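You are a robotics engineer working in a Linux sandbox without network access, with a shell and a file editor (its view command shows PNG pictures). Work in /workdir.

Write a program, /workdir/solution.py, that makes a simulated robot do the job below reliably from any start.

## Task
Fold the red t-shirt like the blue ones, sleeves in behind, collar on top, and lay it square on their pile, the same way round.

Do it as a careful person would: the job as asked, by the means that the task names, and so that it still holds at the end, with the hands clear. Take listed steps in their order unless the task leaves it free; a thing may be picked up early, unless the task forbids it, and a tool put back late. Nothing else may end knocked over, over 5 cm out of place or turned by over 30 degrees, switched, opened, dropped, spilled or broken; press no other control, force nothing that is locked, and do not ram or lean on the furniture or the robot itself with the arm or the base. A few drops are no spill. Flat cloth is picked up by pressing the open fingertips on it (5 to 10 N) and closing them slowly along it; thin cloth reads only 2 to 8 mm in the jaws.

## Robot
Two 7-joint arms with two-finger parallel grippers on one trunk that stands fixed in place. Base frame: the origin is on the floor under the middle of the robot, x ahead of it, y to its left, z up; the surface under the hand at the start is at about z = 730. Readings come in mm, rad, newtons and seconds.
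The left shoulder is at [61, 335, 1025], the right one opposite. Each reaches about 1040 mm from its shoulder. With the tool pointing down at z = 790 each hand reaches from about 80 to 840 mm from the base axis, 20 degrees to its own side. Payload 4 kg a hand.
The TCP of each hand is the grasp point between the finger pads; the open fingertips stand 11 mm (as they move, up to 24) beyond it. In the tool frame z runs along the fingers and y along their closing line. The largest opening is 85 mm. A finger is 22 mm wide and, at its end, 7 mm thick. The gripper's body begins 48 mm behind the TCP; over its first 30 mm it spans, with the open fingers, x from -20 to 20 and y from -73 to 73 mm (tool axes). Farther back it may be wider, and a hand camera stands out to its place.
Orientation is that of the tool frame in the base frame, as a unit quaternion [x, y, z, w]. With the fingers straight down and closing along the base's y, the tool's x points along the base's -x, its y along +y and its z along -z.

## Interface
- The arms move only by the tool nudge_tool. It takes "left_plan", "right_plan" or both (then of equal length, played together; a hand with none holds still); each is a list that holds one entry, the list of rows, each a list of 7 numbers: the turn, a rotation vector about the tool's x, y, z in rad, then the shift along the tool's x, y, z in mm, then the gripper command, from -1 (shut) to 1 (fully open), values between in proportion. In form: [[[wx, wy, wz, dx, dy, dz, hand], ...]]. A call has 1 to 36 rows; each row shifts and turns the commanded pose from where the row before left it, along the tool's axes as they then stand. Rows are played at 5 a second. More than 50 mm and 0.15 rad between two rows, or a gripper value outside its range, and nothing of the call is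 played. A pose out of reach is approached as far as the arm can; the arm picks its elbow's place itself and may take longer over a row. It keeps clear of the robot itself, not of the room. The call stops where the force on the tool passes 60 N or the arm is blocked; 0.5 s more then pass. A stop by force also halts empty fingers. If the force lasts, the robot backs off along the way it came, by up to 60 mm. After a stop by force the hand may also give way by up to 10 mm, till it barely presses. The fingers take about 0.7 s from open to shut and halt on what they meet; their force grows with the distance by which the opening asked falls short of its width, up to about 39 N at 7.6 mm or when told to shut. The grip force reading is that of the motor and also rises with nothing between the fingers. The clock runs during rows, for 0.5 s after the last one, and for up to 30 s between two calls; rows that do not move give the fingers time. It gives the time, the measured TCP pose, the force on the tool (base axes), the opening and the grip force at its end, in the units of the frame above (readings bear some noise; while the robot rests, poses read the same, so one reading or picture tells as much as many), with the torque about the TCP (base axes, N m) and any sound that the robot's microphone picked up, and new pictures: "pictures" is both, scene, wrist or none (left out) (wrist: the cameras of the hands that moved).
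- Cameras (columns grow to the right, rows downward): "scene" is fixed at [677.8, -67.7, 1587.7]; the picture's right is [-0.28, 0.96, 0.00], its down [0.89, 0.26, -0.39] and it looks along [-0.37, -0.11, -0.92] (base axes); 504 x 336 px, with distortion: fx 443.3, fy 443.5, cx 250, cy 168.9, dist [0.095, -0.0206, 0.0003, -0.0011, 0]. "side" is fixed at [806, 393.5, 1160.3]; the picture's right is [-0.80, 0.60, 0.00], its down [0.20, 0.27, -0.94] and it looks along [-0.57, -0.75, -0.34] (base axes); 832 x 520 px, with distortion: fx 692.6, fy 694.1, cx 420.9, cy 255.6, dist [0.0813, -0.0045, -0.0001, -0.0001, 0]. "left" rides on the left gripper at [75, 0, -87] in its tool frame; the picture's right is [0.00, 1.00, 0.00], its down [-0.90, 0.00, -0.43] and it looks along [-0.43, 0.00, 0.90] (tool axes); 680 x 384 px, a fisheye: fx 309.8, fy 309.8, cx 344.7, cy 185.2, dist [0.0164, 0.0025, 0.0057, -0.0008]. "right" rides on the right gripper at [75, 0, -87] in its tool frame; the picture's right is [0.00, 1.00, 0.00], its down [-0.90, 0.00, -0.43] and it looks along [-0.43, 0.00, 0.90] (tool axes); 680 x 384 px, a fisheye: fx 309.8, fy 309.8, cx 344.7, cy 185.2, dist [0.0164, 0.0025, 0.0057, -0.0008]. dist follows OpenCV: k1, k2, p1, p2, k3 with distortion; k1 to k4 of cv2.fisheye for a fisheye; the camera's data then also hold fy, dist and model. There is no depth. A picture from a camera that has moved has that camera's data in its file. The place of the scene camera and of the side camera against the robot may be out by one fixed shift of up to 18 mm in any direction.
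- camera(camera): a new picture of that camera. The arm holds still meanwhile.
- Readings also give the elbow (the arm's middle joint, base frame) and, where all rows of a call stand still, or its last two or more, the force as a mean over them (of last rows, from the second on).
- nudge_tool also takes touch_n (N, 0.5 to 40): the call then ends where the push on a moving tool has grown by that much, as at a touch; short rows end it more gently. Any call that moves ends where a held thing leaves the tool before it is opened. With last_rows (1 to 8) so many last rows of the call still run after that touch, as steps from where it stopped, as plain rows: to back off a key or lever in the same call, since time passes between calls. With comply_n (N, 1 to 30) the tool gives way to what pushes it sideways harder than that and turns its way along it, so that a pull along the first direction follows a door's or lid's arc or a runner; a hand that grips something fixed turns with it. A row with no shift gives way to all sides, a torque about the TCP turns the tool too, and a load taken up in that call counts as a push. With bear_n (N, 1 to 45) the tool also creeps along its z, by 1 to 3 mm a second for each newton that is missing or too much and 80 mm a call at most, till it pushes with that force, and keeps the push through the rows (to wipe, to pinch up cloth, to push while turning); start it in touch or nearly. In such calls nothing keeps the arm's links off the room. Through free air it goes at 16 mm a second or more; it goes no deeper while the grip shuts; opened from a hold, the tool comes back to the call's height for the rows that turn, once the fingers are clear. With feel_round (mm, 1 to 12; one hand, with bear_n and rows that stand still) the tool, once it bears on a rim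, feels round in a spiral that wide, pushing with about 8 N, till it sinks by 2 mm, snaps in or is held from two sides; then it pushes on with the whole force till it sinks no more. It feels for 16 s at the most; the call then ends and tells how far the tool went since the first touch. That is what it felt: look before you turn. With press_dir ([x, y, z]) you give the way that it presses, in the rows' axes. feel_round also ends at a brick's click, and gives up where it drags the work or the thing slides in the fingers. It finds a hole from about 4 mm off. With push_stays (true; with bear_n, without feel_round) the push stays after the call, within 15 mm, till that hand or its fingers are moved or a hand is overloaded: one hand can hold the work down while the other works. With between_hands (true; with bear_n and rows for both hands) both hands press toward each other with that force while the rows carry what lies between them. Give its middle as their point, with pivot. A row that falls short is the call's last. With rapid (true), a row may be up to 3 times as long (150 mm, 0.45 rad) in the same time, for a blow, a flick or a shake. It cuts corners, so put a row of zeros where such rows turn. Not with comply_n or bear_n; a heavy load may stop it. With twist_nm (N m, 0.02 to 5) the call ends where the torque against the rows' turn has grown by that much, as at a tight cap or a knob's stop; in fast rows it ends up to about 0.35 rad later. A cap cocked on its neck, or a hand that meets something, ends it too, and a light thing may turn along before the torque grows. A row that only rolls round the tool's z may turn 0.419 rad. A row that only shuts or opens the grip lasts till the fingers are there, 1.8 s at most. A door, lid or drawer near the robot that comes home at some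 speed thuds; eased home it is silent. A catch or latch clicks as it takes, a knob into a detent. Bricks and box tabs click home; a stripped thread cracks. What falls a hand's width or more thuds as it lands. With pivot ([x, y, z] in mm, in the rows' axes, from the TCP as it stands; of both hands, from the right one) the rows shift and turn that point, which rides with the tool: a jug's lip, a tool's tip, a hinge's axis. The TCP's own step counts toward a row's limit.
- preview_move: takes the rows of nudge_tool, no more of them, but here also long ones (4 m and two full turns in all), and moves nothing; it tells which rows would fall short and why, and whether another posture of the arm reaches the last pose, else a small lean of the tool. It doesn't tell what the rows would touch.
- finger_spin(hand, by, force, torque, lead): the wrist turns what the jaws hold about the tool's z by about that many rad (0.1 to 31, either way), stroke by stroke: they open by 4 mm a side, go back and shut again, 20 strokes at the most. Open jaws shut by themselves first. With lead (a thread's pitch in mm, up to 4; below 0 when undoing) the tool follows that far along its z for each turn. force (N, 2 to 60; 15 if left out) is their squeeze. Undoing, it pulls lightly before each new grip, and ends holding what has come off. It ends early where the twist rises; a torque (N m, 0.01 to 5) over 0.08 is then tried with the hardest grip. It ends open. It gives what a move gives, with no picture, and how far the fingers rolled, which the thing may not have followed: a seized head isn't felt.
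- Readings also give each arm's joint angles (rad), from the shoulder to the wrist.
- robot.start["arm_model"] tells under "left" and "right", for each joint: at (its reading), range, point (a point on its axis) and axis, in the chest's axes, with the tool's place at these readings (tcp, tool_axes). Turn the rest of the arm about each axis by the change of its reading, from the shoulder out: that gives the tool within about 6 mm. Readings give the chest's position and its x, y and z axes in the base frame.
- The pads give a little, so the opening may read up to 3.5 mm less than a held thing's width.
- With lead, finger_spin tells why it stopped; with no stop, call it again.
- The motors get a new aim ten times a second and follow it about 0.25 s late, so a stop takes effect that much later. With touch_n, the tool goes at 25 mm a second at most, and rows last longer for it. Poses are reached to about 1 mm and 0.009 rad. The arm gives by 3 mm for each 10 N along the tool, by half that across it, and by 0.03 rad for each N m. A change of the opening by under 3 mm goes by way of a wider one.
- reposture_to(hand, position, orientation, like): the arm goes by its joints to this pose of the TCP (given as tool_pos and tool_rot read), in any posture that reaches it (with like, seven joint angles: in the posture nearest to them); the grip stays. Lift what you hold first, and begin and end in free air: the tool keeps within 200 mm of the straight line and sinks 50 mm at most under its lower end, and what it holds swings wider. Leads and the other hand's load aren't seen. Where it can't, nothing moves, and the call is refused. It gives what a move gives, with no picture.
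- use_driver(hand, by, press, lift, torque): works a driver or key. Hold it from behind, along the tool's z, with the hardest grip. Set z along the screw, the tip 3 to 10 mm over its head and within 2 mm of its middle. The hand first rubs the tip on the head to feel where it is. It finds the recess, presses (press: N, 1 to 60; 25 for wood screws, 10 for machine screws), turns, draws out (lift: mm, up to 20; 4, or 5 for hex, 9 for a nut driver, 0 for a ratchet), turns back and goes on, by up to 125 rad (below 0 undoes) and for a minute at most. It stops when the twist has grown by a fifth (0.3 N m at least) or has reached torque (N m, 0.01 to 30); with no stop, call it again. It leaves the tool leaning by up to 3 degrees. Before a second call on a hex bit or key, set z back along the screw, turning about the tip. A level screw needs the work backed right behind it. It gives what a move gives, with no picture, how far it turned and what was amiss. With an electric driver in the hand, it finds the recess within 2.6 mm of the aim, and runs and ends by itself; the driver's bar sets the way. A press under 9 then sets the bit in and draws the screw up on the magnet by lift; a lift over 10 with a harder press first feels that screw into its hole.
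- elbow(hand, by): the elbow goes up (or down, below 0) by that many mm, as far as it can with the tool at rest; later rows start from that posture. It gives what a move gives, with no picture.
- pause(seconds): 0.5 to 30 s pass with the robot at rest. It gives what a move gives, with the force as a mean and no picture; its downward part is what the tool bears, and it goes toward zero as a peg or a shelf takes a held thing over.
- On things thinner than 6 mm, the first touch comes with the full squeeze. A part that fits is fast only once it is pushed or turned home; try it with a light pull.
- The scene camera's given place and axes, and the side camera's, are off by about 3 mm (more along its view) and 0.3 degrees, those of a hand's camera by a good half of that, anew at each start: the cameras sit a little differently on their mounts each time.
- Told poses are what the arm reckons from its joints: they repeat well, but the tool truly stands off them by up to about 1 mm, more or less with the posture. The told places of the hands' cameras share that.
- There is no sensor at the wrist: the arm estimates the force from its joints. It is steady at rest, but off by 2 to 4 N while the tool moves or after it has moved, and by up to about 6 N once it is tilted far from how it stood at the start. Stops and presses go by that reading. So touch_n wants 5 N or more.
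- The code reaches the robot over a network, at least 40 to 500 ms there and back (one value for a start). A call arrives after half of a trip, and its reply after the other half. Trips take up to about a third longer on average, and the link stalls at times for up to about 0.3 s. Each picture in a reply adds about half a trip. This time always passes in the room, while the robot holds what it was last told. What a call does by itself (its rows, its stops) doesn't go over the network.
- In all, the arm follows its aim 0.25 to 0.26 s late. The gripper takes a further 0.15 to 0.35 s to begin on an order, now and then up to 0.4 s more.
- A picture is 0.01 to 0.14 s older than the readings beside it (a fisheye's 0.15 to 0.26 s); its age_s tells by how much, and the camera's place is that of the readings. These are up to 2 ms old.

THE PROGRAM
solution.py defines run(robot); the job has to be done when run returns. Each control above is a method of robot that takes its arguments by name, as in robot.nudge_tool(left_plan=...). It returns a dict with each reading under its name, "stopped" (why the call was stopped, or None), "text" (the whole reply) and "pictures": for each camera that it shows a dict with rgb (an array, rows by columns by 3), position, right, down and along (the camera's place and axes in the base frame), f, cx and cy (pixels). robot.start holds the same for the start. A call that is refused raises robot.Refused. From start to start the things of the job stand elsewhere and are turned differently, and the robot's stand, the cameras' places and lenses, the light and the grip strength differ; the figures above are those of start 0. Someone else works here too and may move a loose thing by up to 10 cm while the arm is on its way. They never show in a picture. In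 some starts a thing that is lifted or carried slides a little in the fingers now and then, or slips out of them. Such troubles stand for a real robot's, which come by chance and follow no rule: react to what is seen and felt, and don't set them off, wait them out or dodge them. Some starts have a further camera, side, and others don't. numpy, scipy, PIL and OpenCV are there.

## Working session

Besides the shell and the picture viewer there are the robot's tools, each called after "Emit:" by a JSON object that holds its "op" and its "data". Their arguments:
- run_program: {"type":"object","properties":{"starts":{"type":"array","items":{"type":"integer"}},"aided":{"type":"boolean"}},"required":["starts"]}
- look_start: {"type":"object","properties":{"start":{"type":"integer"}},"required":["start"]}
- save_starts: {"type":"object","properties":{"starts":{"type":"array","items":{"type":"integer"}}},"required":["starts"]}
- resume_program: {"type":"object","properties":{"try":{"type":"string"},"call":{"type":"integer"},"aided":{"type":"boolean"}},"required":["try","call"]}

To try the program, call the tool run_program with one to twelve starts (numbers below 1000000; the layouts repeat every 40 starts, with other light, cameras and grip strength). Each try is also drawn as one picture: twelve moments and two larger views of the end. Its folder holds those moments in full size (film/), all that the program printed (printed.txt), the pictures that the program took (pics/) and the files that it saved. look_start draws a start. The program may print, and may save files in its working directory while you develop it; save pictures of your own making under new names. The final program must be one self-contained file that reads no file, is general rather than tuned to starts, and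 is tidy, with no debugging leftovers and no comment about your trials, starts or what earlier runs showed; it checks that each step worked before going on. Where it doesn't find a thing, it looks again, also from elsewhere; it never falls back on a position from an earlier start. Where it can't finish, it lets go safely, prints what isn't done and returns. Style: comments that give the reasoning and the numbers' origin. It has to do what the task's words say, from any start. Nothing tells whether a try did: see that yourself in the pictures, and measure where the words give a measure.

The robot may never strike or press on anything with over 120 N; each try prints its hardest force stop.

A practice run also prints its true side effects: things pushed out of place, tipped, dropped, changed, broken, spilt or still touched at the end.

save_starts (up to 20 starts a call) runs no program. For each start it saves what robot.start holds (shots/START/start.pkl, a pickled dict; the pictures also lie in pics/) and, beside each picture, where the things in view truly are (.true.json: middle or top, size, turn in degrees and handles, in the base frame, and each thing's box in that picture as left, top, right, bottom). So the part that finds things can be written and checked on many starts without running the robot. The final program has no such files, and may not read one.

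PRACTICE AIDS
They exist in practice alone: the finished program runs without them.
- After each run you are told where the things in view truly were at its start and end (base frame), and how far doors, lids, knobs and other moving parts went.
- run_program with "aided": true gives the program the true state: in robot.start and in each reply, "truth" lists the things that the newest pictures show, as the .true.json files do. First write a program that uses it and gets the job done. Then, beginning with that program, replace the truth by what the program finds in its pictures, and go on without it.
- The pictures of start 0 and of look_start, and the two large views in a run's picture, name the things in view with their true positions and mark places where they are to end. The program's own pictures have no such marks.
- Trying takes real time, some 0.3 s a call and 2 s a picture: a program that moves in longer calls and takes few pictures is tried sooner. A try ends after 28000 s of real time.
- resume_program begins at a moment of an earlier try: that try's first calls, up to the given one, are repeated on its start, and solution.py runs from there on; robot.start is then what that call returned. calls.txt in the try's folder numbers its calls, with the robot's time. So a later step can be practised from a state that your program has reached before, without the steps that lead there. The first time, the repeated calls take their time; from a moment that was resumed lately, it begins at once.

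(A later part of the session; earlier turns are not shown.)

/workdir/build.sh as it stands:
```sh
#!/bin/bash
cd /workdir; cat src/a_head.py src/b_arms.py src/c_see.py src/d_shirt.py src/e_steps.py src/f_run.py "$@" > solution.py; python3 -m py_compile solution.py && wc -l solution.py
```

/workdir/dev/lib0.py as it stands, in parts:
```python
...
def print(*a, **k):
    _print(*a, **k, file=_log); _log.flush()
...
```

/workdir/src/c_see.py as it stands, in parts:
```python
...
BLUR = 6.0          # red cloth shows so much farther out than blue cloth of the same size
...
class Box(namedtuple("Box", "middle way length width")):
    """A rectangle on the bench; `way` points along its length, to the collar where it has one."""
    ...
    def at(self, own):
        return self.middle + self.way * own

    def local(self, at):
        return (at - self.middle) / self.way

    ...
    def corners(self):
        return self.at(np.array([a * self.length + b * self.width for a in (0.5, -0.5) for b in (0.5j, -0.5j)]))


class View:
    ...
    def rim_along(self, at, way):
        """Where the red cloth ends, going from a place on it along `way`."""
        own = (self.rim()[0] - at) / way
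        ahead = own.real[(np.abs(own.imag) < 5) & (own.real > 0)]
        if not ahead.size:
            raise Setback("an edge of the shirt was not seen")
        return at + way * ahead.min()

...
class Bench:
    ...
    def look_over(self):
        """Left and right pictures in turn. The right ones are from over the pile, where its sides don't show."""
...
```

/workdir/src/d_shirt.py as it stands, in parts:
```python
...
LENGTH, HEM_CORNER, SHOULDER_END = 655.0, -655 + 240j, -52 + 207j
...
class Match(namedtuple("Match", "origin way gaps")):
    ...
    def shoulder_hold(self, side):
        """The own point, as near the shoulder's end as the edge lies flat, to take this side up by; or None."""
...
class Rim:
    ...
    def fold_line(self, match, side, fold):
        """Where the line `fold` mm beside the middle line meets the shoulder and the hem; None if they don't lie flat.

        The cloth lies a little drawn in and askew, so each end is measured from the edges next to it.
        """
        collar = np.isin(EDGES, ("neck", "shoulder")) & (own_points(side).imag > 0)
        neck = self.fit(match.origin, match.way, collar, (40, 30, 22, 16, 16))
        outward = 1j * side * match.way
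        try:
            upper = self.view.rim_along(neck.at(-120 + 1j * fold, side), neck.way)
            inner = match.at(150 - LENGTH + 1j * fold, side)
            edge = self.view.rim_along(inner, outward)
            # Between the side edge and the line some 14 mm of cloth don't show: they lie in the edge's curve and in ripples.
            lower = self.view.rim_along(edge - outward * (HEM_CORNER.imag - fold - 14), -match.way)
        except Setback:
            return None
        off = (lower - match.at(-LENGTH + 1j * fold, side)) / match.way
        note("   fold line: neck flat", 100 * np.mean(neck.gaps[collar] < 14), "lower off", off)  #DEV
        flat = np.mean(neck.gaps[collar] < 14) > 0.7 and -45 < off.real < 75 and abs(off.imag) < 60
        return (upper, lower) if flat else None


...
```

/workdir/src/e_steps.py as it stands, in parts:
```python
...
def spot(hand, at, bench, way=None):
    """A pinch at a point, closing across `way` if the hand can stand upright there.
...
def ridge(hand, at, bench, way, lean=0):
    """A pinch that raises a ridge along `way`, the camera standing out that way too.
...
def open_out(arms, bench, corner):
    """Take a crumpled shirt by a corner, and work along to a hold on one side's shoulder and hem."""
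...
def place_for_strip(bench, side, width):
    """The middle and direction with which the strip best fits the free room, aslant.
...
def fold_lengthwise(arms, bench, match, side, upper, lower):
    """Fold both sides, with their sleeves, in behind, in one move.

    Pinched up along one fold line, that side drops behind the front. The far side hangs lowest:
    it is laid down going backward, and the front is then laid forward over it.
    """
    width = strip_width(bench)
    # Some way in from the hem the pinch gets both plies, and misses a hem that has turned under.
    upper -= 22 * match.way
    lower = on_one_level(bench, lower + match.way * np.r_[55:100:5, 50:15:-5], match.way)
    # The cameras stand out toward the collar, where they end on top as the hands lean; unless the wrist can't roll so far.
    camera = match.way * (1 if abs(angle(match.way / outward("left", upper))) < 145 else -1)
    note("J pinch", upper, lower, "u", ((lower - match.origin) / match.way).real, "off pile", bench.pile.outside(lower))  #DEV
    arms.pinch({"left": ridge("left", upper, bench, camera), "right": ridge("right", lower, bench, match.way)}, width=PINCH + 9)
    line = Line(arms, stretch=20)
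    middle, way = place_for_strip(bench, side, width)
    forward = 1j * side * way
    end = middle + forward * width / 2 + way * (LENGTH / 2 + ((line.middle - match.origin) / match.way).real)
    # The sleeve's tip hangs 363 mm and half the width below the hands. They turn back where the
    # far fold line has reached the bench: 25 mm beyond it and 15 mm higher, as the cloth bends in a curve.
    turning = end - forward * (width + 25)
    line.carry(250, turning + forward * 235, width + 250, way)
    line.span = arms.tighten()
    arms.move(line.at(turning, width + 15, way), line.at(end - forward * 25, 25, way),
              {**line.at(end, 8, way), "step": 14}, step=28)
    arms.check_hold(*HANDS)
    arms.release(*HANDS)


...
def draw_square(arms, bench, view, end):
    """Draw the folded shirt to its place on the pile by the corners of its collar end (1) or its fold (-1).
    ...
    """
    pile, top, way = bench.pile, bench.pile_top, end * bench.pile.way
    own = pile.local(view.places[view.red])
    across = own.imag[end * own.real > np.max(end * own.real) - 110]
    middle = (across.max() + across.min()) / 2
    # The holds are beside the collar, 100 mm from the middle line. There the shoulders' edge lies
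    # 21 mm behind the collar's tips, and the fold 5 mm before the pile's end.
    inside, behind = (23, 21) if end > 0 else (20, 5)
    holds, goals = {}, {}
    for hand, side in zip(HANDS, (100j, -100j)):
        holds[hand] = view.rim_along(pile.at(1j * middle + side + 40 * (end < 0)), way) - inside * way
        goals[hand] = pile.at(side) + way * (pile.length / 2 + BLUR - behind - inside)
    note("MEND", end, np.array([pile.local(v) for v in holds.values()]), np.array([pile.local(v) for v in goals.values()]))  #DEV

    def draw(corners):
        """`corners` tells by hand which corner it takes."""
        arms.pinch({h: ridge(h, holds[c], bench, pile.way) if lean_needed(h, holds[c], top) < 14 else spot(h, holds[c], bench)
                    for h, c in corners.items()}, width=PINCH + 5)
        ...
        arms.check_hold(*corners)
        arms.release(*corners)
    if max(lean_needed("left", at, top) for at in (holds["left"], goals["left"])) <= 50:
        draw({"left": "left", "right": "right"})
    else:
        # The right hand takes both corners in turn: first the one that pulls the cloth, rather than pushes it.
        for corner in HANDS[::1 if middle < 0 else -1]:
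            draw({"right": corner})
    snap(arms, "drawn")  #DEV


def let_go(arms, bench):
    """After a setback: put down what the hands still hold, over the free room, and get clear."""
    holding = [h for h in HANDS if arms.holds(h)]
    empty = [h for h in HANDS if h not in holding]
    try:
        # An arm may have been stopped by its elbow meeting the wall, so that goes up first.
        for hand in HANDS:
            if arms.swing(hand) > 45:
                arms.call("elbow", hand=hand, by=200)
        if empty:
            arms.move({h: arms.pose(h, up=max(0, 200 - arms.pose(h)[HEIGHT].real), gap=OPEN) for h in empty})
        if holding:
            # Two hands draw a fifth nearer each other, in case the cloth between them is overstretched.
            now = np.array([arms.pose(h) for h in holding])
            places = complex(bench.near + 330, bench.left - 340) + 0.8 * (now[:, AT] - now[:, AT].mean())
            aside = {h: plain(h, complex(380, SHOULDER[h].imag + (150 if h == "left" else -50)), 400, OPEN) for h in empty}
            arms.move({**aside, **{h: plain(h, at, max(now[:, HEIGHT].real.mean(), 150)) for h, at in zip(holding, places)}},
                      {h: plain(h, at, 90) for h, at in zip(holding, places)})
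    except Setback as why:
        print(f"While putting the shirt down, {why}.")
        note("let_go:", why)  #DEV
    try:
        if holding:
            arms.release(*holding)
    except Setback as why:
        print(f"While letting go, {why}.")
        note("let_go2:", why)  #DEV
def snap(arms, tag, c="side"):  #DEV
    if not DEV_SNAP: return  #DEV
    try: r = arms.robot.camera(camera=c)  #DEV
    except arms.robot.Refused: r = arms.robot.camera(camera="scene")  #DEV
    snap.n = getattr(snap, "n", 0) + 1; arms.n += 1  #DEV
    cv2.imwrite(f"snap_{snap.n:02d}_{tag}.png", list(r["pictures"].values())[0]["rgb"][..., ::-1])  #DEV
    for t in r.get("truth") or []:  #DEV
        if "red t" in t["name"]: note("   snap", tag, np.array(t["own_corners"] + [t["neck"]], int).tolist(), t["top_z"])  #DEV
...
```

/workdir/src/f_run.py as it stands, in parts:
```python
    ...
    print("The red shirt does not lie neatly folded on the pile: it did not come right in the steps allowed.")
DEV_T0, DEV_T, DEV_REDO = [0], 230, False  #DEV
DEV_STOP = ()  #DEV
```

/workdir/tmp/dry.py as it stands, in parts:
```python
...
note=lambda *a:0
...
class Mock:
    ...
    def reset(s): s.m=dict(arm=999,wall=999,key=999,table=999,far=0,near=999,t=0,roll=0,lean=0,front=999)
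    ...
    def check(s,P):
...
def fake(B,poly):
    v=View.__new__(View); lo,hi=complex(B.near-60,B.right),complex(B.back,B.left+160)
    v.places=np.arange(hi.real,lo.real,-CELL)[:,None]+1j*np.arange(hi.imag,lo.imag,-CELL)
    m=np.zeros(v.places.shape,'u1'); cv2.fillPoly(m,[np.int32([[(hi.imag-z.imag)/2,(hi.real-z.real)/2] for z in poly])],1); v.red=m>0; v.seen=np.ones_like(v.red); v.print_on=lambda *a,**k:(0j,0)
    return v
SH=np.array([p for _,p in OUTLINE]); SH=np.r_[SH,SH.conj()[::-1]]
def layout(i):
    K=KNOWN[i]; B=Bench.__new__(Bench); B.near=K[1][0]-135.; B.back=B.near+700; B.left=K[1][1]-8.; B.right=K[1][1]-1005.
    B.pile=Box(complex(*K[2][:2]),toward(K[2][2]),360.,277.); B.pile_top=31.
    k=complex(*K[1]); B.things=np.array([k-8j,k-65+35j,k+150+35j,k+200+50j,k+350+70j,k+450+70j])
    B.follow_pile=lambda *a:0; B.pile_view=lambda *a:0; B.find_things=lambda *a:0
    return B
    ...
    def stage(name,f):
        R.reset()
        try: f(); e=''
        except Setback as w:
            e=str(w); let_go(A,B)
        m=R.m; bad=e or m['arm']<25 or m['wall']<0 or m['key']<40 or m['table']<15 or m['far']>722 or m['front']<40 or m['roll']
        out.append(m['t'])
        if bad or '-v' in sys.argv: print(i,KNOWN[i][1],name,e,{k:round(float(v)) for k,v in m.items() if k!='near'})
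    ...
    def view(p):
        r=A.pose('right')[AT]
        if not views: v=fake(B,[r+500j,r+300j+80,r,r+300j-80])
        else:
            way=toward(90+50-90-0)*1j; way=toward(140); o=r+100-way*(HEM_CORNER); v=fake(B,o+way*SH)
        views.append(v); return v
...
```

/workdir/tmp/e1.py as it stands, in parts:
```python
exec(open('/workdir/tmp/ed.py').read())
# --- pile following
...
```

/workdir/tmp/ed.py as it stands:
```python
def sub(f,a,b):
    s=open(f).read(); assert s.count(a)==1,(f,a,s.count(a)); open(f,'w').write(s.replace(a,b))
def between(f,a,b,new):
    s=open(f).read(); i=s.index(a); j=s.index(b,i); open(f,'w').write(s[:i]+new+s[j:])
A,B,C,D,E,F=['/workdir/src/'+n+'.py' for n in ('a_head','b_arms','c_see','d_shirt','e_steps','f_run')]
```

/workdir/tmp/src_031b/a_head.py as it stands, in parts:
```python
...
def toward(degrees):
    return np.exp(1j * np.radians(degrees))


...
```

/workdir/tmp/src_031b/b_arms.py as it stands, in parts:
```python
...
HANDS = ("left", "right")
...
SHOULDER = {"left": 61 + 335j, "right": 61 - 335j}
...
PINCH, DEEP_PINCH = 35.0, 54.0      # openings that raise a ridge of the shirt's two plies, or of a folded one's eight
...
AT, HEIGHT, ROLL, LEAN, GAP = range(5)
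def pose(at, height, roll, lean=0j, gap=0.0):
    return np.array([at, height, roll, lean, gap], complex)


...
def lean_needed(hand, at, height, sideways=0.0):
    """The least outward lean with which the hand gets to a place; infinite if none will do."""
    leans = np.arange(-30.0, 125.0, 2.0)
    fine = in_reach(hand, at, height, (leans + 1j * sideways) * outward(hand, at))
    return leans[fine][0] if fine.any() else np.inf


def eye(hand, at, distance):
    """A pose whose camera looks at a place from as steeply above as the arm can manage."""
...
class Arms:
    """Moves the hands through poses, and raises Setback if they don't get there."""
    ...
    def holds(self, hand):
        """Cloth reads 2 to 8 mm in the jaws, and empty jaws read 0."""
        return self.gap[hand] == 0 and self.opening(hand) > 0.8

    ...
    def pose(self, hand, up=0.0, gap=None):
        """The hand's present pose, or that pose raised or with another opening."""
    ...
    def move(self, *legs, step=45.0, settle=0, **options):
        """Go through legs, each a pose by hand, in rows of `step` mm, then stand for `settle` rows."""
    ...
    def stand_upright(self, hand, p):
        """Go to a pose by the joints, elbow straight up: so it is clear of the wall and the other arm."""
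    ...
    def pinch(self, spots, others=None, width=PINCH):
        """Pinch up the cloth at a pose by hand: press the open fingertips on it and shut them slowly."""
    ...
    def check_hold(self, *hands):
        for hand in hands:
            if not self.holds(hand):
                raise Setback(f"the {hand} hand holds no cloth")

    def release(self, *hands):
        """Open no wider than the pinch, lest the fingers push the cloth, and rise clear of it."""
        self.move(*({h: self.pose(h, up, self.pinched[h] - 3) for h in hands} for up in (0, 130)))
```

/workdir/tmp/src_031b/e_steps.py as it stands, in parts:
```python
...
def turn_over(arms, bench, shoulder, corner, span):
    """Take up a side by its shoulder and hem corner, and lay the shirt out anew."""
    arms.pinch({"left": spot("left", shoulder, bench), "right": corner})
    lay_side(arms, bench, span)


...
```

View /workdir/tmp/a.png

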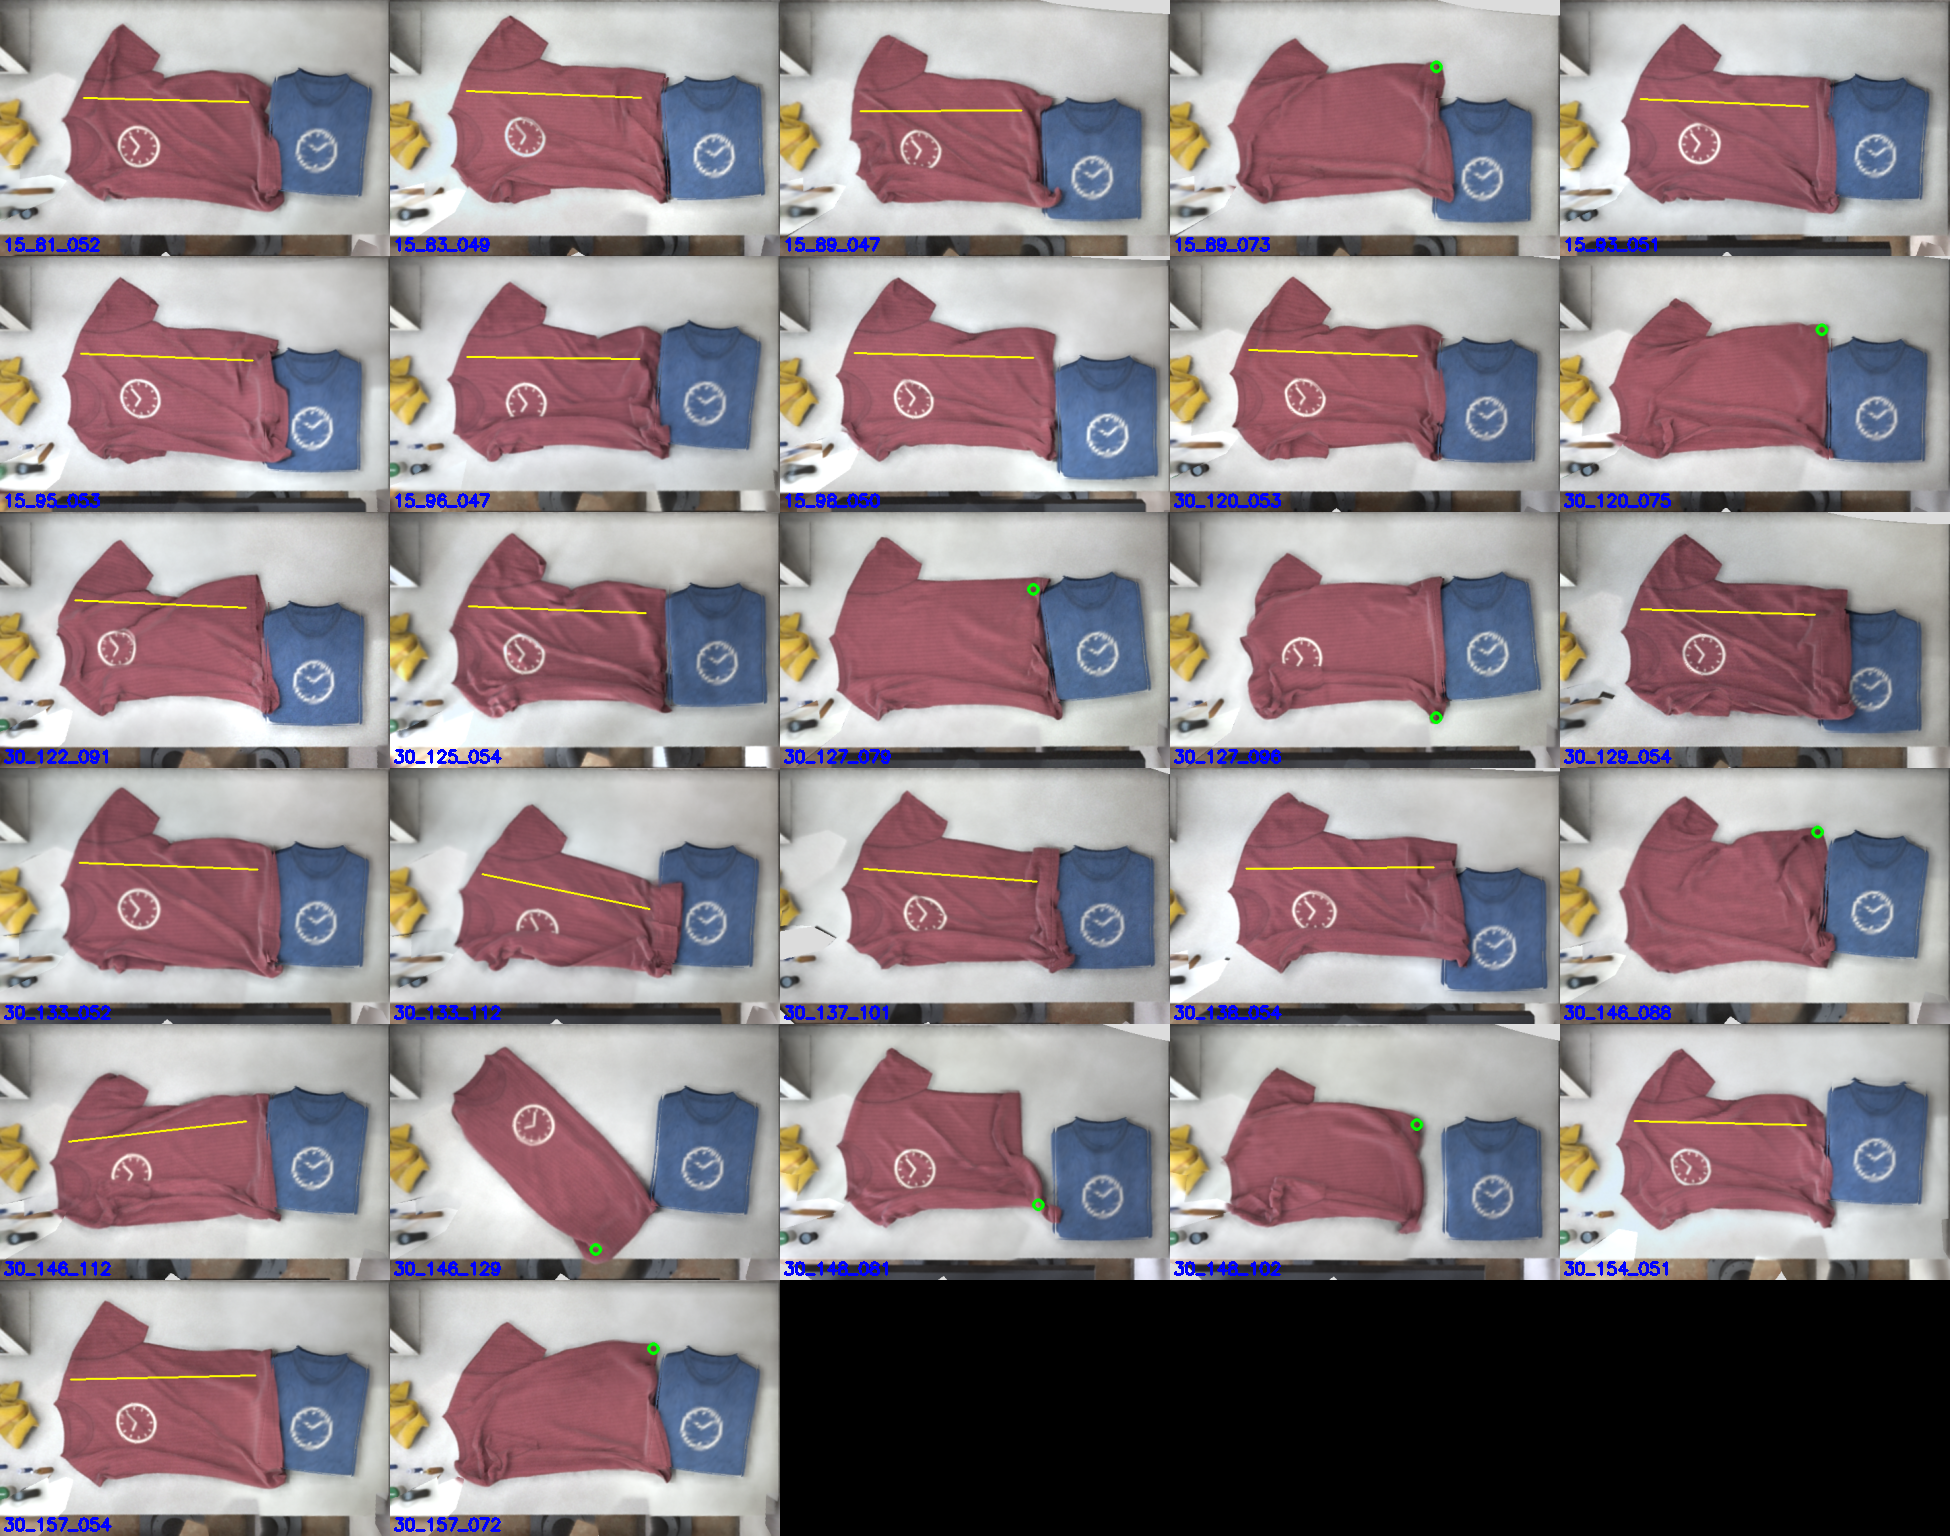

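```bash
cd /workdir; cat > tmp/e2.py <<'E'
exec(open('/workdir/tmp/ed.py').read())
sub(E,"np.r_[55:100:5, 50:15:-5]","np.r_[45:100:5, 40:15:-5]")
sub(D,"match.at(150 - LENGTH + 1j * fold, side)","match.at(120 - LENGTH + 1j * fold, side)")
E
python3 tmp/e2.py; ./build.sh; awk '/STEP fold_lengthwise/{f=1} f{print}' runs/015_start95/log.txt | grep -v -E "truth|TIGHT" | cut -c1-200 | tail -12; cat tmp/dry.py
```

```text
1243 solution.py
pile (434.2-303j) -0.9
SEE box (430.2-74j) 0.0 456.0 222.0 fills 62.6 print (-430.2+74j) 0.0
SEE box (520.6+139j) 48.9 673.2 327.5 fills 84.1 print (115.7-19.6j) 100.0
   corner flat 81.2 off 6.2 turn 1.6
MATCH score 63.3 way -128.4 side 1 corner 100 shoulder (-47.6+142.6j) front 0.0 {'hem': 100, 'side': 100, 'armpit': 0, 'cuff': 0, 'sleeve': 26, 'shoulder': 100, 'neck': 100}
STEP open_out
  #59 nudge t=183.3 real=1643 L(457,654,369) r39 l0 o85.0 F1 sw21 R(231,38,16) r143 l0 o34.7 F1 sw85
  #60 nudge t=187.1 real=1693 L(457,654,369) r39 l0 o85.0 F1 sw21 R(230,39,5) r143 l0 o7.0 F10 sw84
  #61 nudge t=188.7 real=1713 L(457,654,370) r39 l0 o85.0 F2 sw21 R(229,39,98) r143 l9 o0.0 F3 sw77
     > stopped in row 4 (right hand): the held thing left the tool; the commanded pose is now the measured one
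SETBACK a move was stopped: stopped in row 4 (right hand): the held thing left the tool; the commanded pose is now the measured one
  #62 nudge t=190.1 real=1715 L(457,654,369) r39 l0 o85.0 F1 sw21 R(230,39,199) r143 l9 o83.9 F3 sw68
import os,sys,pickle,numpy as np,cv2
os.chdir('/workdir/tmp')
exec(open('/workdir/dev/known.py').read())
exec(open('/workdir/solution.py').read())
note=lambda *a:0
Arms.info=lambda s,t:0
View.keep=lambda *a,**k:0
DEV_SNAP=False
def seg(a,b,n=7): return a+(b-a)*np.linspace(0,1,n)[:,None]
class Mock:
    class Refused(Exception): pass
    def __init__(s,i,B):
        s.start=pickle.load(open(f'/workdir/shots/{i}/start.pkl','rb')); s.r=dict(s.start); s.B=B; s.reset()
    def reset(s): s.m=dict(arm=999,wall=999,key=999,table=999,far=0,near=999,t=0,roll=0,lean=0,front=999)
    def body(s,h,p,R):
        tip=p+22*R[:,2]; sh=np.append(xy(SHOULDER[h]),1025)
        lean=np.degrees(np.arccos(np.clip(-R[2,2],-1,1)))*unit(complex(*R[:2,2]))
        e,w,f=arm_shape(h,complex(*tip[:2]),tip[2]-730,np.asarray(lean))
        s.m['far']=max(s.m['far'],np.linalg.norm(w)); s.m['front']=min(s.m['front'],(complex(*w[:2])/outward(h,complex(*tip[:2]))).real); s.m['lean']=max(s.m['lean'],abs(lean))
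        pts=np.vstack([seg(sh,sh+e),seg(sh+e,sh+w),seg(sh+w,p-100*R[:,2]),[p+R@[75,0,-87],p+R@[0,55,-65],p+R@[0,-55,-65],tip]])
        rad=np.r_[[60]*7,[50]*7,[45]*7,25,20,20,5]
        return pts,rad,sh+e
    def check(s,P):
        b={h:s.body(h,*P[h]) for h in HANDS}
        d=np.linalg.norm(b['left'][0][:,None]-b['right'][0],axis=-1)-b['left'][1][:,None]-b['right'][1]
        s.m['arm']=min(s.m['arm'],d.min())
        for pts,rad,_ in b.values():
            s.m['wall']=min(s.m['wall'],(pts[:,1]-rad-s.B.right).min(),(s.B.back-pts[:,0]-rad).min())
            s.m['table']=min(s.m['table'],(pts[:-1,2]-rad[:-1]-730-s.B.surface(pts[:-1,0]+1j*pts[:-1,1])).min())
            k=np.array([s.B.near+135,s.B.left+8,790]); s.m['key']=min(s.m['key'],(np.linalg.norm(pts-k,axis=1)-rad-30).min())
        return b
    def reposture_to(s,hand,position,orientation,like):
        s.r=dict(s.r); s.r[hand+'_tool_pos']=position; s.r[hand+'_tool_rot']=orientation; return s.r
    def elbow(s,**k): return s.r
    def nudge_tool(s,**k):
        r=dict(s.r); P={h:(np.array(r[h+'_tool_pos']),Rotation.from_quat(r[h+'_tool_rot']).as_matrix()) for h in HANDS}
        hs=[h for h in HANDS if h+'_plan' in k]; n=len(k[hs[0]+'_plan'][0]); assert 1<=n<=36
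        for i in range(n):
            for h in hs:
                w=k[h+'_plan'][0][i]; p,R=P[h]
                assert np.linalg.norm(w[:3])<=.15 and np.linalg.norm(w[3:6])<=50 and abs(w[6])<=1,w
                if np.linalg.norm(w[:3])>0.1489: s.m['roll']+=1
                P[h]=(p+R@w[3:6],R@Rotation.from_rotvec(w[:3]).as_matrix()); r[h+'_opening']=max(4,(w[6]+1)*42.5)
            b=s.check(P)
        for h in HANDS:
            r[h+'_tool_pos']=(P[h][0]-[0,0,12*('bear_n' in k and h in hs)]).tolist(); r[h+'_tool_rot']=Rotation.from_matrix(P[h][1]).as_quat().tolist(); r[h+'_elbow']=b[h][2].tolist()
        if n==4: r['right_ft_force']=[r['right_ft_force'][0]+1.5,r['right_ft_force'][1]+2,0]
        s.m['t']+=n*.2+.6+2*('bear_n' in k); r['pictures']={h:None for h in HANDS}; s.r=r; return r
def fake(B,poly):
    v=View.__new__(View); lo,hi=complex(B.near-60,B.right),complex(B.back,B.left+160)
    v.places=np.arange(hi.real,lo.real,-CELL)[:,None]+1j*np.arange(hi.imag,lo.imag,-CELL)
    m=np.zeros(v.places.shape,'u1'); cv2.fillPoly(m,[np.int32([[(hi.imag-z.imag)/2,(hi.real-z.real)/2] for z in poly])],1); v.red=m>0; v.seen=np.ones_like(v.red); v.print_on=lambda *a,**k:(0j,0)
    return v
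SH=np.array([p for _,p in OUTLINE]); SH=np.r_[SH,SH.conj()[::-1]]
def layout(i):
    K=KNOWN[i]; B=Bench.__new__(Bench); B.near=K[1][0]-135.; B.back=B.near+700; B.left=K[1][1]-8.; B.right=K[1][1]-1005.
    B.pile=Box(complex(*K[2][:2]),toward(K[2][2]),360.,277.); B.pile_top=31.
    k=complex(*K[1]); B.things=np.array([k-8j,k-65+35j,k+150+35j,k+200+50j,k+350+70j,k+450+70j])
    B.follow_pile=lambda *a:0; B.pile_view=lambda *a:0; B.find_things=lambda *a:0
    return B
def go(i):
    B=layout(i); R=Mock(i,B); A=Arms(R); B.arms=A; A.cleared=B.cleared; out=[]
    for h in HANDS: A.stand_upright(h,eye(h,740+1j*SHOULDER[h].imag,590))
    def stage(name,f):
        R.reset()
        try: f(); e=''
        except Setback as w:
            e=str(w); let_go(A,B)
        m=R.m; bad=e or m['arm']<25 or m['wall']<0 or m['key']<40 or m['table']<15 or m['far']>722 or m['front']<40 or m['roll']
        out.append(m['t'])
        if bad or '-v' in sys.argv: print(i,KNOWN[i][1],name,e,{k:round(float(v)) for k,v in m.items() if k!='near'})
    def survey():
        B.look_over()
    stage('survey',survey)
    views=[]
    def view(p):
        r=A.pose('right')[AT]
        if not views: v=fake(B,[r+500j,r+300j+80,r,r+300j-80])
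        else:
            way=toward(90+50-90-0)*1j; way=toward(140); o=r+100-way*(HEM_CORNER); v=fake(B,o+way*SH)
        views.append(v); return v
    B.view=view
    stage('open',lambda:open_out(A,B,spot('right',complex(*KNOWN[i][0])-40-120j,B,toward(i*37))))
    stage('survey',survey)
    M=Match(complex(B.near+272,B.left-65+95),1j,np.zeros(len(POINTS)))
    stage('turn',lambda:turn_over(A,B,M.at(M.shoulder_hold(-1),-1),ridge('right',M.at(HEM_CORNER+18-26j,-1),B,1j),557))
    stage('survey',survey)
    stage('pass',lambda:pass_on(A,B,complex(max(B.near+50,330)+480,B.left-130)))
    stage('survey',survey)
    stage('J',lambda:fold_lengthwise(A,B,fake(B,M.at(SH)),M,M,-1))
    stage('survey',survey)
    mid,way=place_for_strip(B,-1,267); S=Box(mid,way,675.,280.)
    if '-s' in sys.argv: print(i,KNOWN[i][1],np.round(mid-complex(B.near,B.left)),round(angle(way)))
    stage('cross',lambda:fold_across(A,B,fake(B,S.corners()[[0,1,3,2]]),S))
    stage('survey',survey)
    P=Box(S.at(S.length/2-388-235+188),way,376.,290.)
    stage('lay',lambda:lay_on_pile(A,B,fake(B,P.corners()[[0,1,3,2]]),P))
    for end in (1,-1):
        stage('survey',survey)
        Q=Box(B.pile.at(-10+12j),B.pile.way,345.,300.)
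        stage('mend%d'%end,lambda:draw_square(A,B,fake(B,Q.corners()[[0,1,3,2]]),end))
    stage('survey',survey)
    return out
if __name__=='__main__':
    ids=[int(a) for a in sys.argv[1:] if a[0]!='-'] or range(40)
    for i in ids: t=go(i)
    print(np.round(t))
```

```bash
cd /workdir; python3 - <<'E'
s=open('tmp/dry.py').read()
s=s.replace("""    stage('turn',lambda:turn_over(A,B,M.at(M.shoulder_hold(-1),-1),ridge('right',M.at(HEM_CORNER+18-26j,-1),B,1j),557))
""","""    views.clear(); at=M.at(HEM_CORNER+50-30j,-1)
    if lean_needed('right',at,0)>=45: print(i,'far corner out of reach')
    stage('again',lambda:open_out(A,B,spot('right',at,B,toward(135))))
""")
s=s.replace("fold_lengthwise(A,B,fake(B,M.at(SH)),M,M,-1)","fold_lengthwise(A,B,M,-1,M.at(-26+143j,-1),M.at(-625+150j,-1))")
s=s.replace("place_for_strip(B,-1,267)","place_for_strip(B,-1,260)")
s=s.replace("""    for end in (1,-1):
        stage('survey',survey)
        Q=Box(B.pile.at(-10+12j),B.pile.way,345.,300.)""","""    for end,Q in ((-1,Box(B.pile.at(85+10j),B.pile.way,300.,300.)),(1,Box(B.pile.at(-8+8j),B.pile.way,352.,300.))):
        stage('survey',survey)""")
open('tmp/dry.py','w').write(s)
E
python3 tmp/dry.py; ls runs/015_start95 | grep top_; python3 - <<'E'
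import cv2,glob
f=sorted(glob.glob('/workdir/runs/015_start95/top_*'))
cv2.imwrite('/workdir/tmp/a.png',cv2.resize(cv2.imread([x for x in f if 'see' in x][2]),None,fx=1.5,fy=1.5))
E
```

```text
6 [331, 70] cross  {'arm': 7, 'wall': 127, 'key': 220, 'table': 77, 'far': 715, 't': 18, 'roll': 0, 'lean': 25, 'front': 378}
6 [331, 70] survey  {'arm': 24, 'wall': 193, 'key': 333, 'table': 212, 'far': 698, 't': 6, 'roll': 0, 'lean': 28, 'front': 309}
19 [381, 20] cross  {'arm': 19, 'wall': 138, 'key': 217, 'table': 66, 'far': 715, 't': 18, 'roll': 0, 'lean': 31, 'front': 446}
20 [331, 170] mend-1  {'arm': -7, 'wall': 50, 'key': 266, 'table': 69, 'far': 711, 't': 14, 'roll': 0, 'lean': 36, 'front': 416}
20 [331, 170] survey  {'arm': 19, 'wall': 50, 'key': 303, 'table': 212, 'far': 683, 't': 6, 'roll': 0, 'lean': 31, 'front': 200}
30 [331, 320] mend-1  {'arm': -48, 'wall': 55, 'key': 268, 'table': 73, 'far': 711, 't': 14, 'roll': 0, 'lean': 30, 'front': 321}
30 [331, 320] survey  {'arm': -19, 'wall': 55, 'key': 268, 'table': 212, 'far': 693, 't': 7, 'roll': 0, 'lean': 26, 'front': 153}
38 [331, 320] mend-1  {'arm': -24, 'wall': 66, 'key': 268, 'table': 75, 'far': 711, 't': 14, 'roll': 0, 'lean': 27, 'front': 335}
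38 [331, 320] survey  {'arm': 3, 'wall': 66, 'key': 268, 'table': 212, 'far': 685, 't': 7, 'roll': 0, 'lean': 24, 'front': 164}
[ 6. 67.  5. 68.  5. 14.  5. 28.  7. 18.  6. 19.  7. 14.  7. 12.  7.]
top_01wide_1120_800.png
top_02see_898_623.png
top_03tail_898_623.png
top_04diag_898_623.png
top_05see_898_623.png
top_06see_898_623.png
```

View /workdir/tmp/a.png

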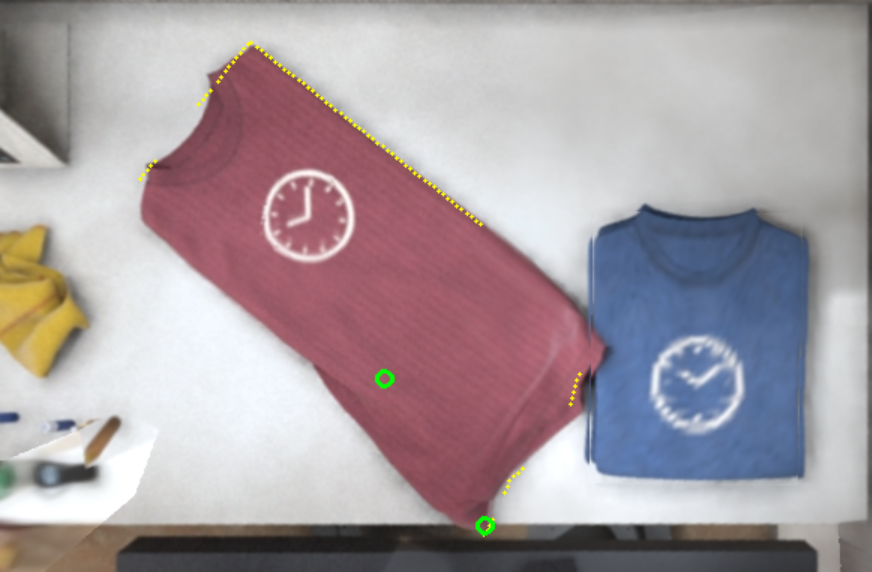

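```bash
cd /workdir; python3 - <<'E'
exec(open('/workdir/tmp/ed.py').read())
sub(E,"np.r_[45:100:5, 40:15:-5]","np.r_[30:90:5, 25, 20]")
sub(E,"    # Some way in from the hem the pinch gets both plies, and misses a hem that has turned under.\n","")
E
./build.sh; cat > tmp/t12.py <<'E'
import sys; sys.argv=['x']; __name__='x'
exec(open('/workdir/tmp/dry.py').read())
for i in (20,30,38,28,0):
    B=layout(i); R=Mock(i,B); A=Arms(R); B.arms=A; A.cleared=B.cleared
    for h in HANDS: A.stand_upright(h,eye(h,740+1j*SHOULDER[h].imag,590))
    B.look_over()
    old=R.nudge_tool
    def nt(**k):
        R.reset(); r=old(**k); A.reading=r
        b=R.check({h:(np.array(r[h+'_tool_pos']),Rotation.from_quat(r[h+'_tool_rot']).as_matrix()) for h in HANDS})
        d=np.linalg.norm(b['left'][0][:,None]-b['right'][0],axis=-1)-b['left'][1][:,None]-b['right'][1]
        print('  ',round(R.m['arm']),np.unravel_index(d.argmin(),d.shape),[np.round(A.pose(h)).tolist() for h in HANDS]); return r
    R.nudge_tool=nt
    print(i,B.pile.middle)
    Q=Box(B.pile.at(85+10j),B.pile.way,300.,300.)
    draw_square(A,B,fake(B,Q.corners()[[0,1,3,2]]),-1)
E
python3 tmp/t12.py | sed 's/np.int64//g; s/+0j//g'; awk '/STEP draw_square/{f=1} f{print}' runs/031_start91/log.txt | grep -v -E "truth|snap" | cut -c1-200 | head -12
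```

```text
1242 solution.py
20 (401-607j)
   86 ((13), (2)) [[(356-498j), (46), (-71), (11-30j), (40)], [(360-697j), (46), (1), 0j, (40)]]
   97 ((12), (1)) [[(355-497j), (34), (-71), (11-30j), 0j], [(359-697j), (34), (1), 0j, 0j]]
   -4 ((13), (1)) [[(238-509j), (46), (-71), (11-30j), 0j], [(241-710j), (46), (1), 0j, 0j]]
   -7 ((13), (2)) [[(238-509j), (176), (-71), (11-30j), (37)], [(241-710j), (176), (1), 0j, (37)]]
30 (459-461j)
   34 ((13), (2)) [[(418-349j), (46), (-2), (27-2j), (40)], [(412-549j), (46), (-2), 0j, (40)]]
   47 ((13), (2)) [[(417-349j), (34), (-2), (27-2j), 0j], [(411-549j), (34), (-2), (-0), 0j]]
   -44 ((13), (1)) [[(301-355j), (46), (-2), (27-2j), 0j], [(294-555j), (46), (-2), -0j, 0j]]
   -48 ((13), (3)) [[(301-355j), (176), (-2), (27-2j), (37)], [(294-555j), (176), (-2), 0j, (37)]]
38 (481-438j)
   55 ((22), (23)) [[(434-329j), (46), (2), (24-0j), (40)], [(440-529j), (46), (2), 0j, (40)]]
   58 ((22), (23)) [[(433-329j), (34), (2), (24-0j), 0j], [(439-529j), (34), (2), (-0), 0j]]
   -18 ((13), (1)) [[(316-344j), (46), (2), (24-0j), 0j], [(323-544j), (46), (2), (-0), 0j]]
   -24 ((13), (3)) [[(316-344j), (176), (2), (25-1j), (37)], [(323-544j), (176), (2), 0j, (37)]]
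28 (435-485j)
   66 ((21), (23)) [[(390-376j), (46), (-65), (6-13j), (40)], [(394-575j), (46), (1), 0j, (40)]]
   65 ((21), (23)) [[(389-375j), (34), (-65), (6-13j), 0j], [(393-575j), (34), (1), 0j, 0j]]
   48 ((13), (2)) [[(272-387j), (46), (-65), (6-13j), 0j], [(275-588j), (46), (1), -0j, 0j]]
   46 ((13), (3)) [[(272-387j), (176), (-65), (6-13j), (37)], [(275-588j), (176), (1), -0j, (37)]]
0 (515-469j)
   77 ((21), (23)) [[(474-356j), (46), (-59), (9-15j), (40)], [(470-556j), (46), (-1), 0j, (40)]]
   76 ((21), (23)) [[(474-356j), (34), (-59), (9-15j), 0j], [(469-556j), (34), (-1), 0j, 0j]]
   77 ((21), (23)) [[(355-366j), (46), (-59), (9-15j), 0j], [(352-566j), (46), (-1), 0j, 0j]]
   77 ((21), (23)) [[(355-366j), (176), (-59), (9-15j), (37)], [(352-566j), (176), (-1), (-0), (37)]]
STEP draw_square
MEND -1 [-28.9 +92.6j -20. -107.4j] [-162.9+100.j -162.9-100.j]
  #24 nudge t=292.8 real=404 L(460,-185,49) r6 l0 o39.7 F3 sw34 R(489,-383,48) r6 l0 o39.9 F6 sw1 ey-363
  #25 nudge t=296.8 real=475 L(460,-187,50) r5 l1 o7.1 F8 sw35 R(490,-380,50) r6 l1 o6.7 F7 sw3 ey-365
  #27 nudge t=300.4 real=530 L(326,-191,51) r5 l0 o6.1 F5 sw41 R(347,-388,53) r6 l0 o4.4 F4 sw4 ey-372
  #28 nudge t=303.3 real=566 L(328,-191,179) r5 l0 o36.8 F2 sw36 R(347,-388,182) r5 l0 o37.6 F1 sw2 ey-345
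  #30 nudge t=306.2 real=570 L(377,237,393) r-17 l19 o84.8 F3 sw76 R(347,-388,181) r6 l0 o37.6 F1 sw1 ey-345
  #31 repos t=309.5 real=574 L(381,236,392) r-17 l19 o84.8 F1 sw19 R(347,-388,181) r6 l0 o37.6 F1 sw1 ey-345
  #32 repos t=311.5 real=575 L(381,236,392) r-17 l19 o84.8 F1 sw19 R(333,-281,393) r11 l19 o37.6 F2 sw4 ey-360
  #33 nudge t=313.2 real=579 L(381,236,392) r-17 l19 o84.8 F1 sw18 R(333,-281,392) r11 l19 o85.3 F2 sw3 ey-360
  #34 nudge t=315.9 real=584 L(709,232,393) r-9 l19 o84.8 F1 sw9 R(643,-277,392) r6 l19 o85.3 F2 sw6 ey-313
pile (497.6-274.3j) 5.5
```

```bash
cd /workdir; cat > tmp/e3.py <<'E'
exec(open('/workdir/tmp/ed.py').read())
between(E,"    holds, goals = {}, {}\n","    snap(arms, \"drawn\")",'''    holds = {side: view.rim_along(pile.at(1j * (middle + side) + 40 * (end < 0)), way) - inside * way for side in (100, 0, -100)}
    goals = {side: pile.at(1j * side) + way * (pile.length / 2 + BLUR - behind - inside) for side in holds}
    note("MEND", end, np.array([pile.local(v) for v in holds.values()]), np.array([pile.local(v) for v in goals.values()]))  #DEV

    def draw(**sides):
        arms.pinch({h: ridge(h, holds[side], bench, pile.way) if lean_needed(h, holds[side], top) < 5 else spot(h, holds[side], bench)
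                    for h, side in sides.items()}, width=PINCH + 5)
        held = {h: arms.pose(h, up=22) for h in sides}
        drawn = {h: held[h] + pose(goals[side] - holds[side], 0, 0) for h, side in sides.items()}
        snap(arms, "pinched")  #DEV
        arms.move(held, drawn, {h: p - pose(0, 18, 0) for h, p in drawn.items()}, step=15)
        arms.check_hold(*sides)
        arms.release(*sides)
    if max(lean_needed("left", at, top) for at in (holds[100], goals[100])) <= 50:
        draw(left=100, right=-100)
    elif end < 0 and abs(goals[0] - holds[0]) > 40:
        draw(right=0)       # so long a draw by one corner would skew the folds
    else:
        # The right hand takes both corners in turn: first the one that pulls the cloth, rather than pushes it.
        for side in (100, -100)[::1 if middle < 0 else -1]:
            draw(right=side)
''')
sub(E,'''        if holding:
            # Two hands draw''','''        # Cloth that is hardly lifted is left where it lies, which keeps the folds made so far.
        if any(arms.pose(h)[HEIGHT].real > bench.pile_top + 70 for h in holding):
            # Two hands draw''')
sub(F,"DEV_T0, DEV_T, DEV_REDO = [0], 230, False","DEV_T0, DEV_T, DEV_REDO = [0], 240, False")
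E
python3 tmp/e3.py; ./build.sh; python3 tmp/dry.py; python3 tmp/dry.py -v 14 19 | cut -c1-170 | grep -v survey
```

```text
1242 solution.py
6 [331, 70] cross  {'arm': 7, 'wall': 127, 'key': 220, 'table': 77, 'far': 715, 't': 18, 'roll': 0, 'lean': 25, 'front': 378}
6 [331, 70] survey  {'arm': 24, 'wall': 193, 'key': 333, 'table': 212, 'far': 698, 't': 6, 'roll': 0, 'lean': 28, 'front': 309}
19 [381, 20] cross  {'arm': 19, 'wall': 138, 'key': 217, 'table': 66, 'far': 715, 't': 18, 'roll': 0, 'lean': 31, 'front': 446}
20 [331, 170] mend-1  {'arm': -7, 'wall': 50, 'key': 266, 'table': 69, 'far': 711, 't': 14, 'roll': 0, 'lean': 36, 'front': 416}
20 [331, 170] survey  {'arm': 19, 'wall': 50, 'key': 303, 'table': 212, 'far': 683, 't': 6, 'roll': 0, 'lean': 31, 'front': 200}
[ 6. 67.  5. 68.  5. 14.  5. 28.  7. 18.  6. 19.  7. 14.  7. 12.  7.]
14 [431, 70] open  {'arm': 160, 'wall': 95, 'key': 93, 'table': 80, 'far': 715, 't': 67, 'roll': 0, 'lean': 80, 'front': 249}
14 [431, 70] again  {'arm': 160, 'wall': 95, 'key': 93, 'table': 80, 'far': 715, 't': 67, 'roll': 0, 'lean': 80, 'front': 249}
14 [431, 70] pass  {'arm': 192, 'wall': 131, 'key': 211, 'table': 72, 'far': 714, 't': 14, 'roll': 0, 'lean': 34, 'front': 429}
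14 [431, 70] J  {'arm': 401, 'wall': 109, 'key': 180, 'table': 17, 'far': 715, 't': 28, 'roll': 0, 'lean': 58, 'front': 221}
14 [431, 70] cross  {'arm': 42, 'wall': 164, 'key': 215, 'table': 71, 'far': 714, 't': 18, 'roll': 0, 'lean': 31, 'front': 458}
14 [431, 70] lay  {'arm': 68, 'wall': 13, 'key': 165, 'table': 66, 'far': 715, 't': 26, 'roll': 0, 'lean': 59, 'front': 522}
14 [431, 70] mend-1  {'arm': 404, 'wall': 169, 'key': 406, 'table': 82, 'far': 689, 't': 12, 'roll': 0, 'lean': 34, 'front': 486}
14 [431, 70] mend1  {'arm': 322, 'wall': 51, 'key': 406, 'table': 79, 'far': 714, 't': 22, 'roll': 0, 'lean': 34, 'front': 583}
19 [381, 20] open  {'arm': 132, 'wall': 95, 'key': 98, 'table': 80, 'far': 715, 't': 67, 'roll': 0, 'lean': 74, 'front': 239}
19 [381, 20] again  {'arm': 132, 'wall': 95, 'key': 98, 'table': 80, 'far': 715, 't': 67, 'roll': 0, 'lean': 74, 'front': 243}
19 [381, 20] pass  {'arm': 135, 'wall': 101, 'key': 216, 'table': 70, 'far': 714, 't': 14, 'roll': 0, 'lean': 34, 'front': 461}
19 [381, 20] J  {'arm': 375, 'wall': 90, 'key': 180, 'table': 23, 'far': 715, 't': 28, 'roll': 0, 'lean': 58, 'front': 198}
19 [381, 20] cross  {'arm': 19, 'wall': 138, 'key': 217, 'table': 66, 'far': 715, 't': 18, 'roll': 0, 'lean': 31, 'front': 446}
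19 [381, 20] lay  {'arm': 69, 'wall': 6, 'key': 167, 'table': 52, 'far': 714, 't': 24, 'roll': 0, 'lean': 60, 'front': 509}
19 [381, 20] mend-1  {'arm': 376, 'wall': 129, 'key': 395, 'table': 82, 'far': 700, 't': 13, 'roll': 0, 'lean': 34, 'front': 511}
19 [381, 20] mend1  {'arm': 305, 'wall': 30, 'key': 395, 'table': 79, 'far': 714, 't': 22, 'roll': 0, 'lean': 34, 'front': 588}
[ 7. 67.  5. 67.  5. 14.  5. 28.  7. 18.  6. 24.  8. 13.  5. 22.  5.]
```

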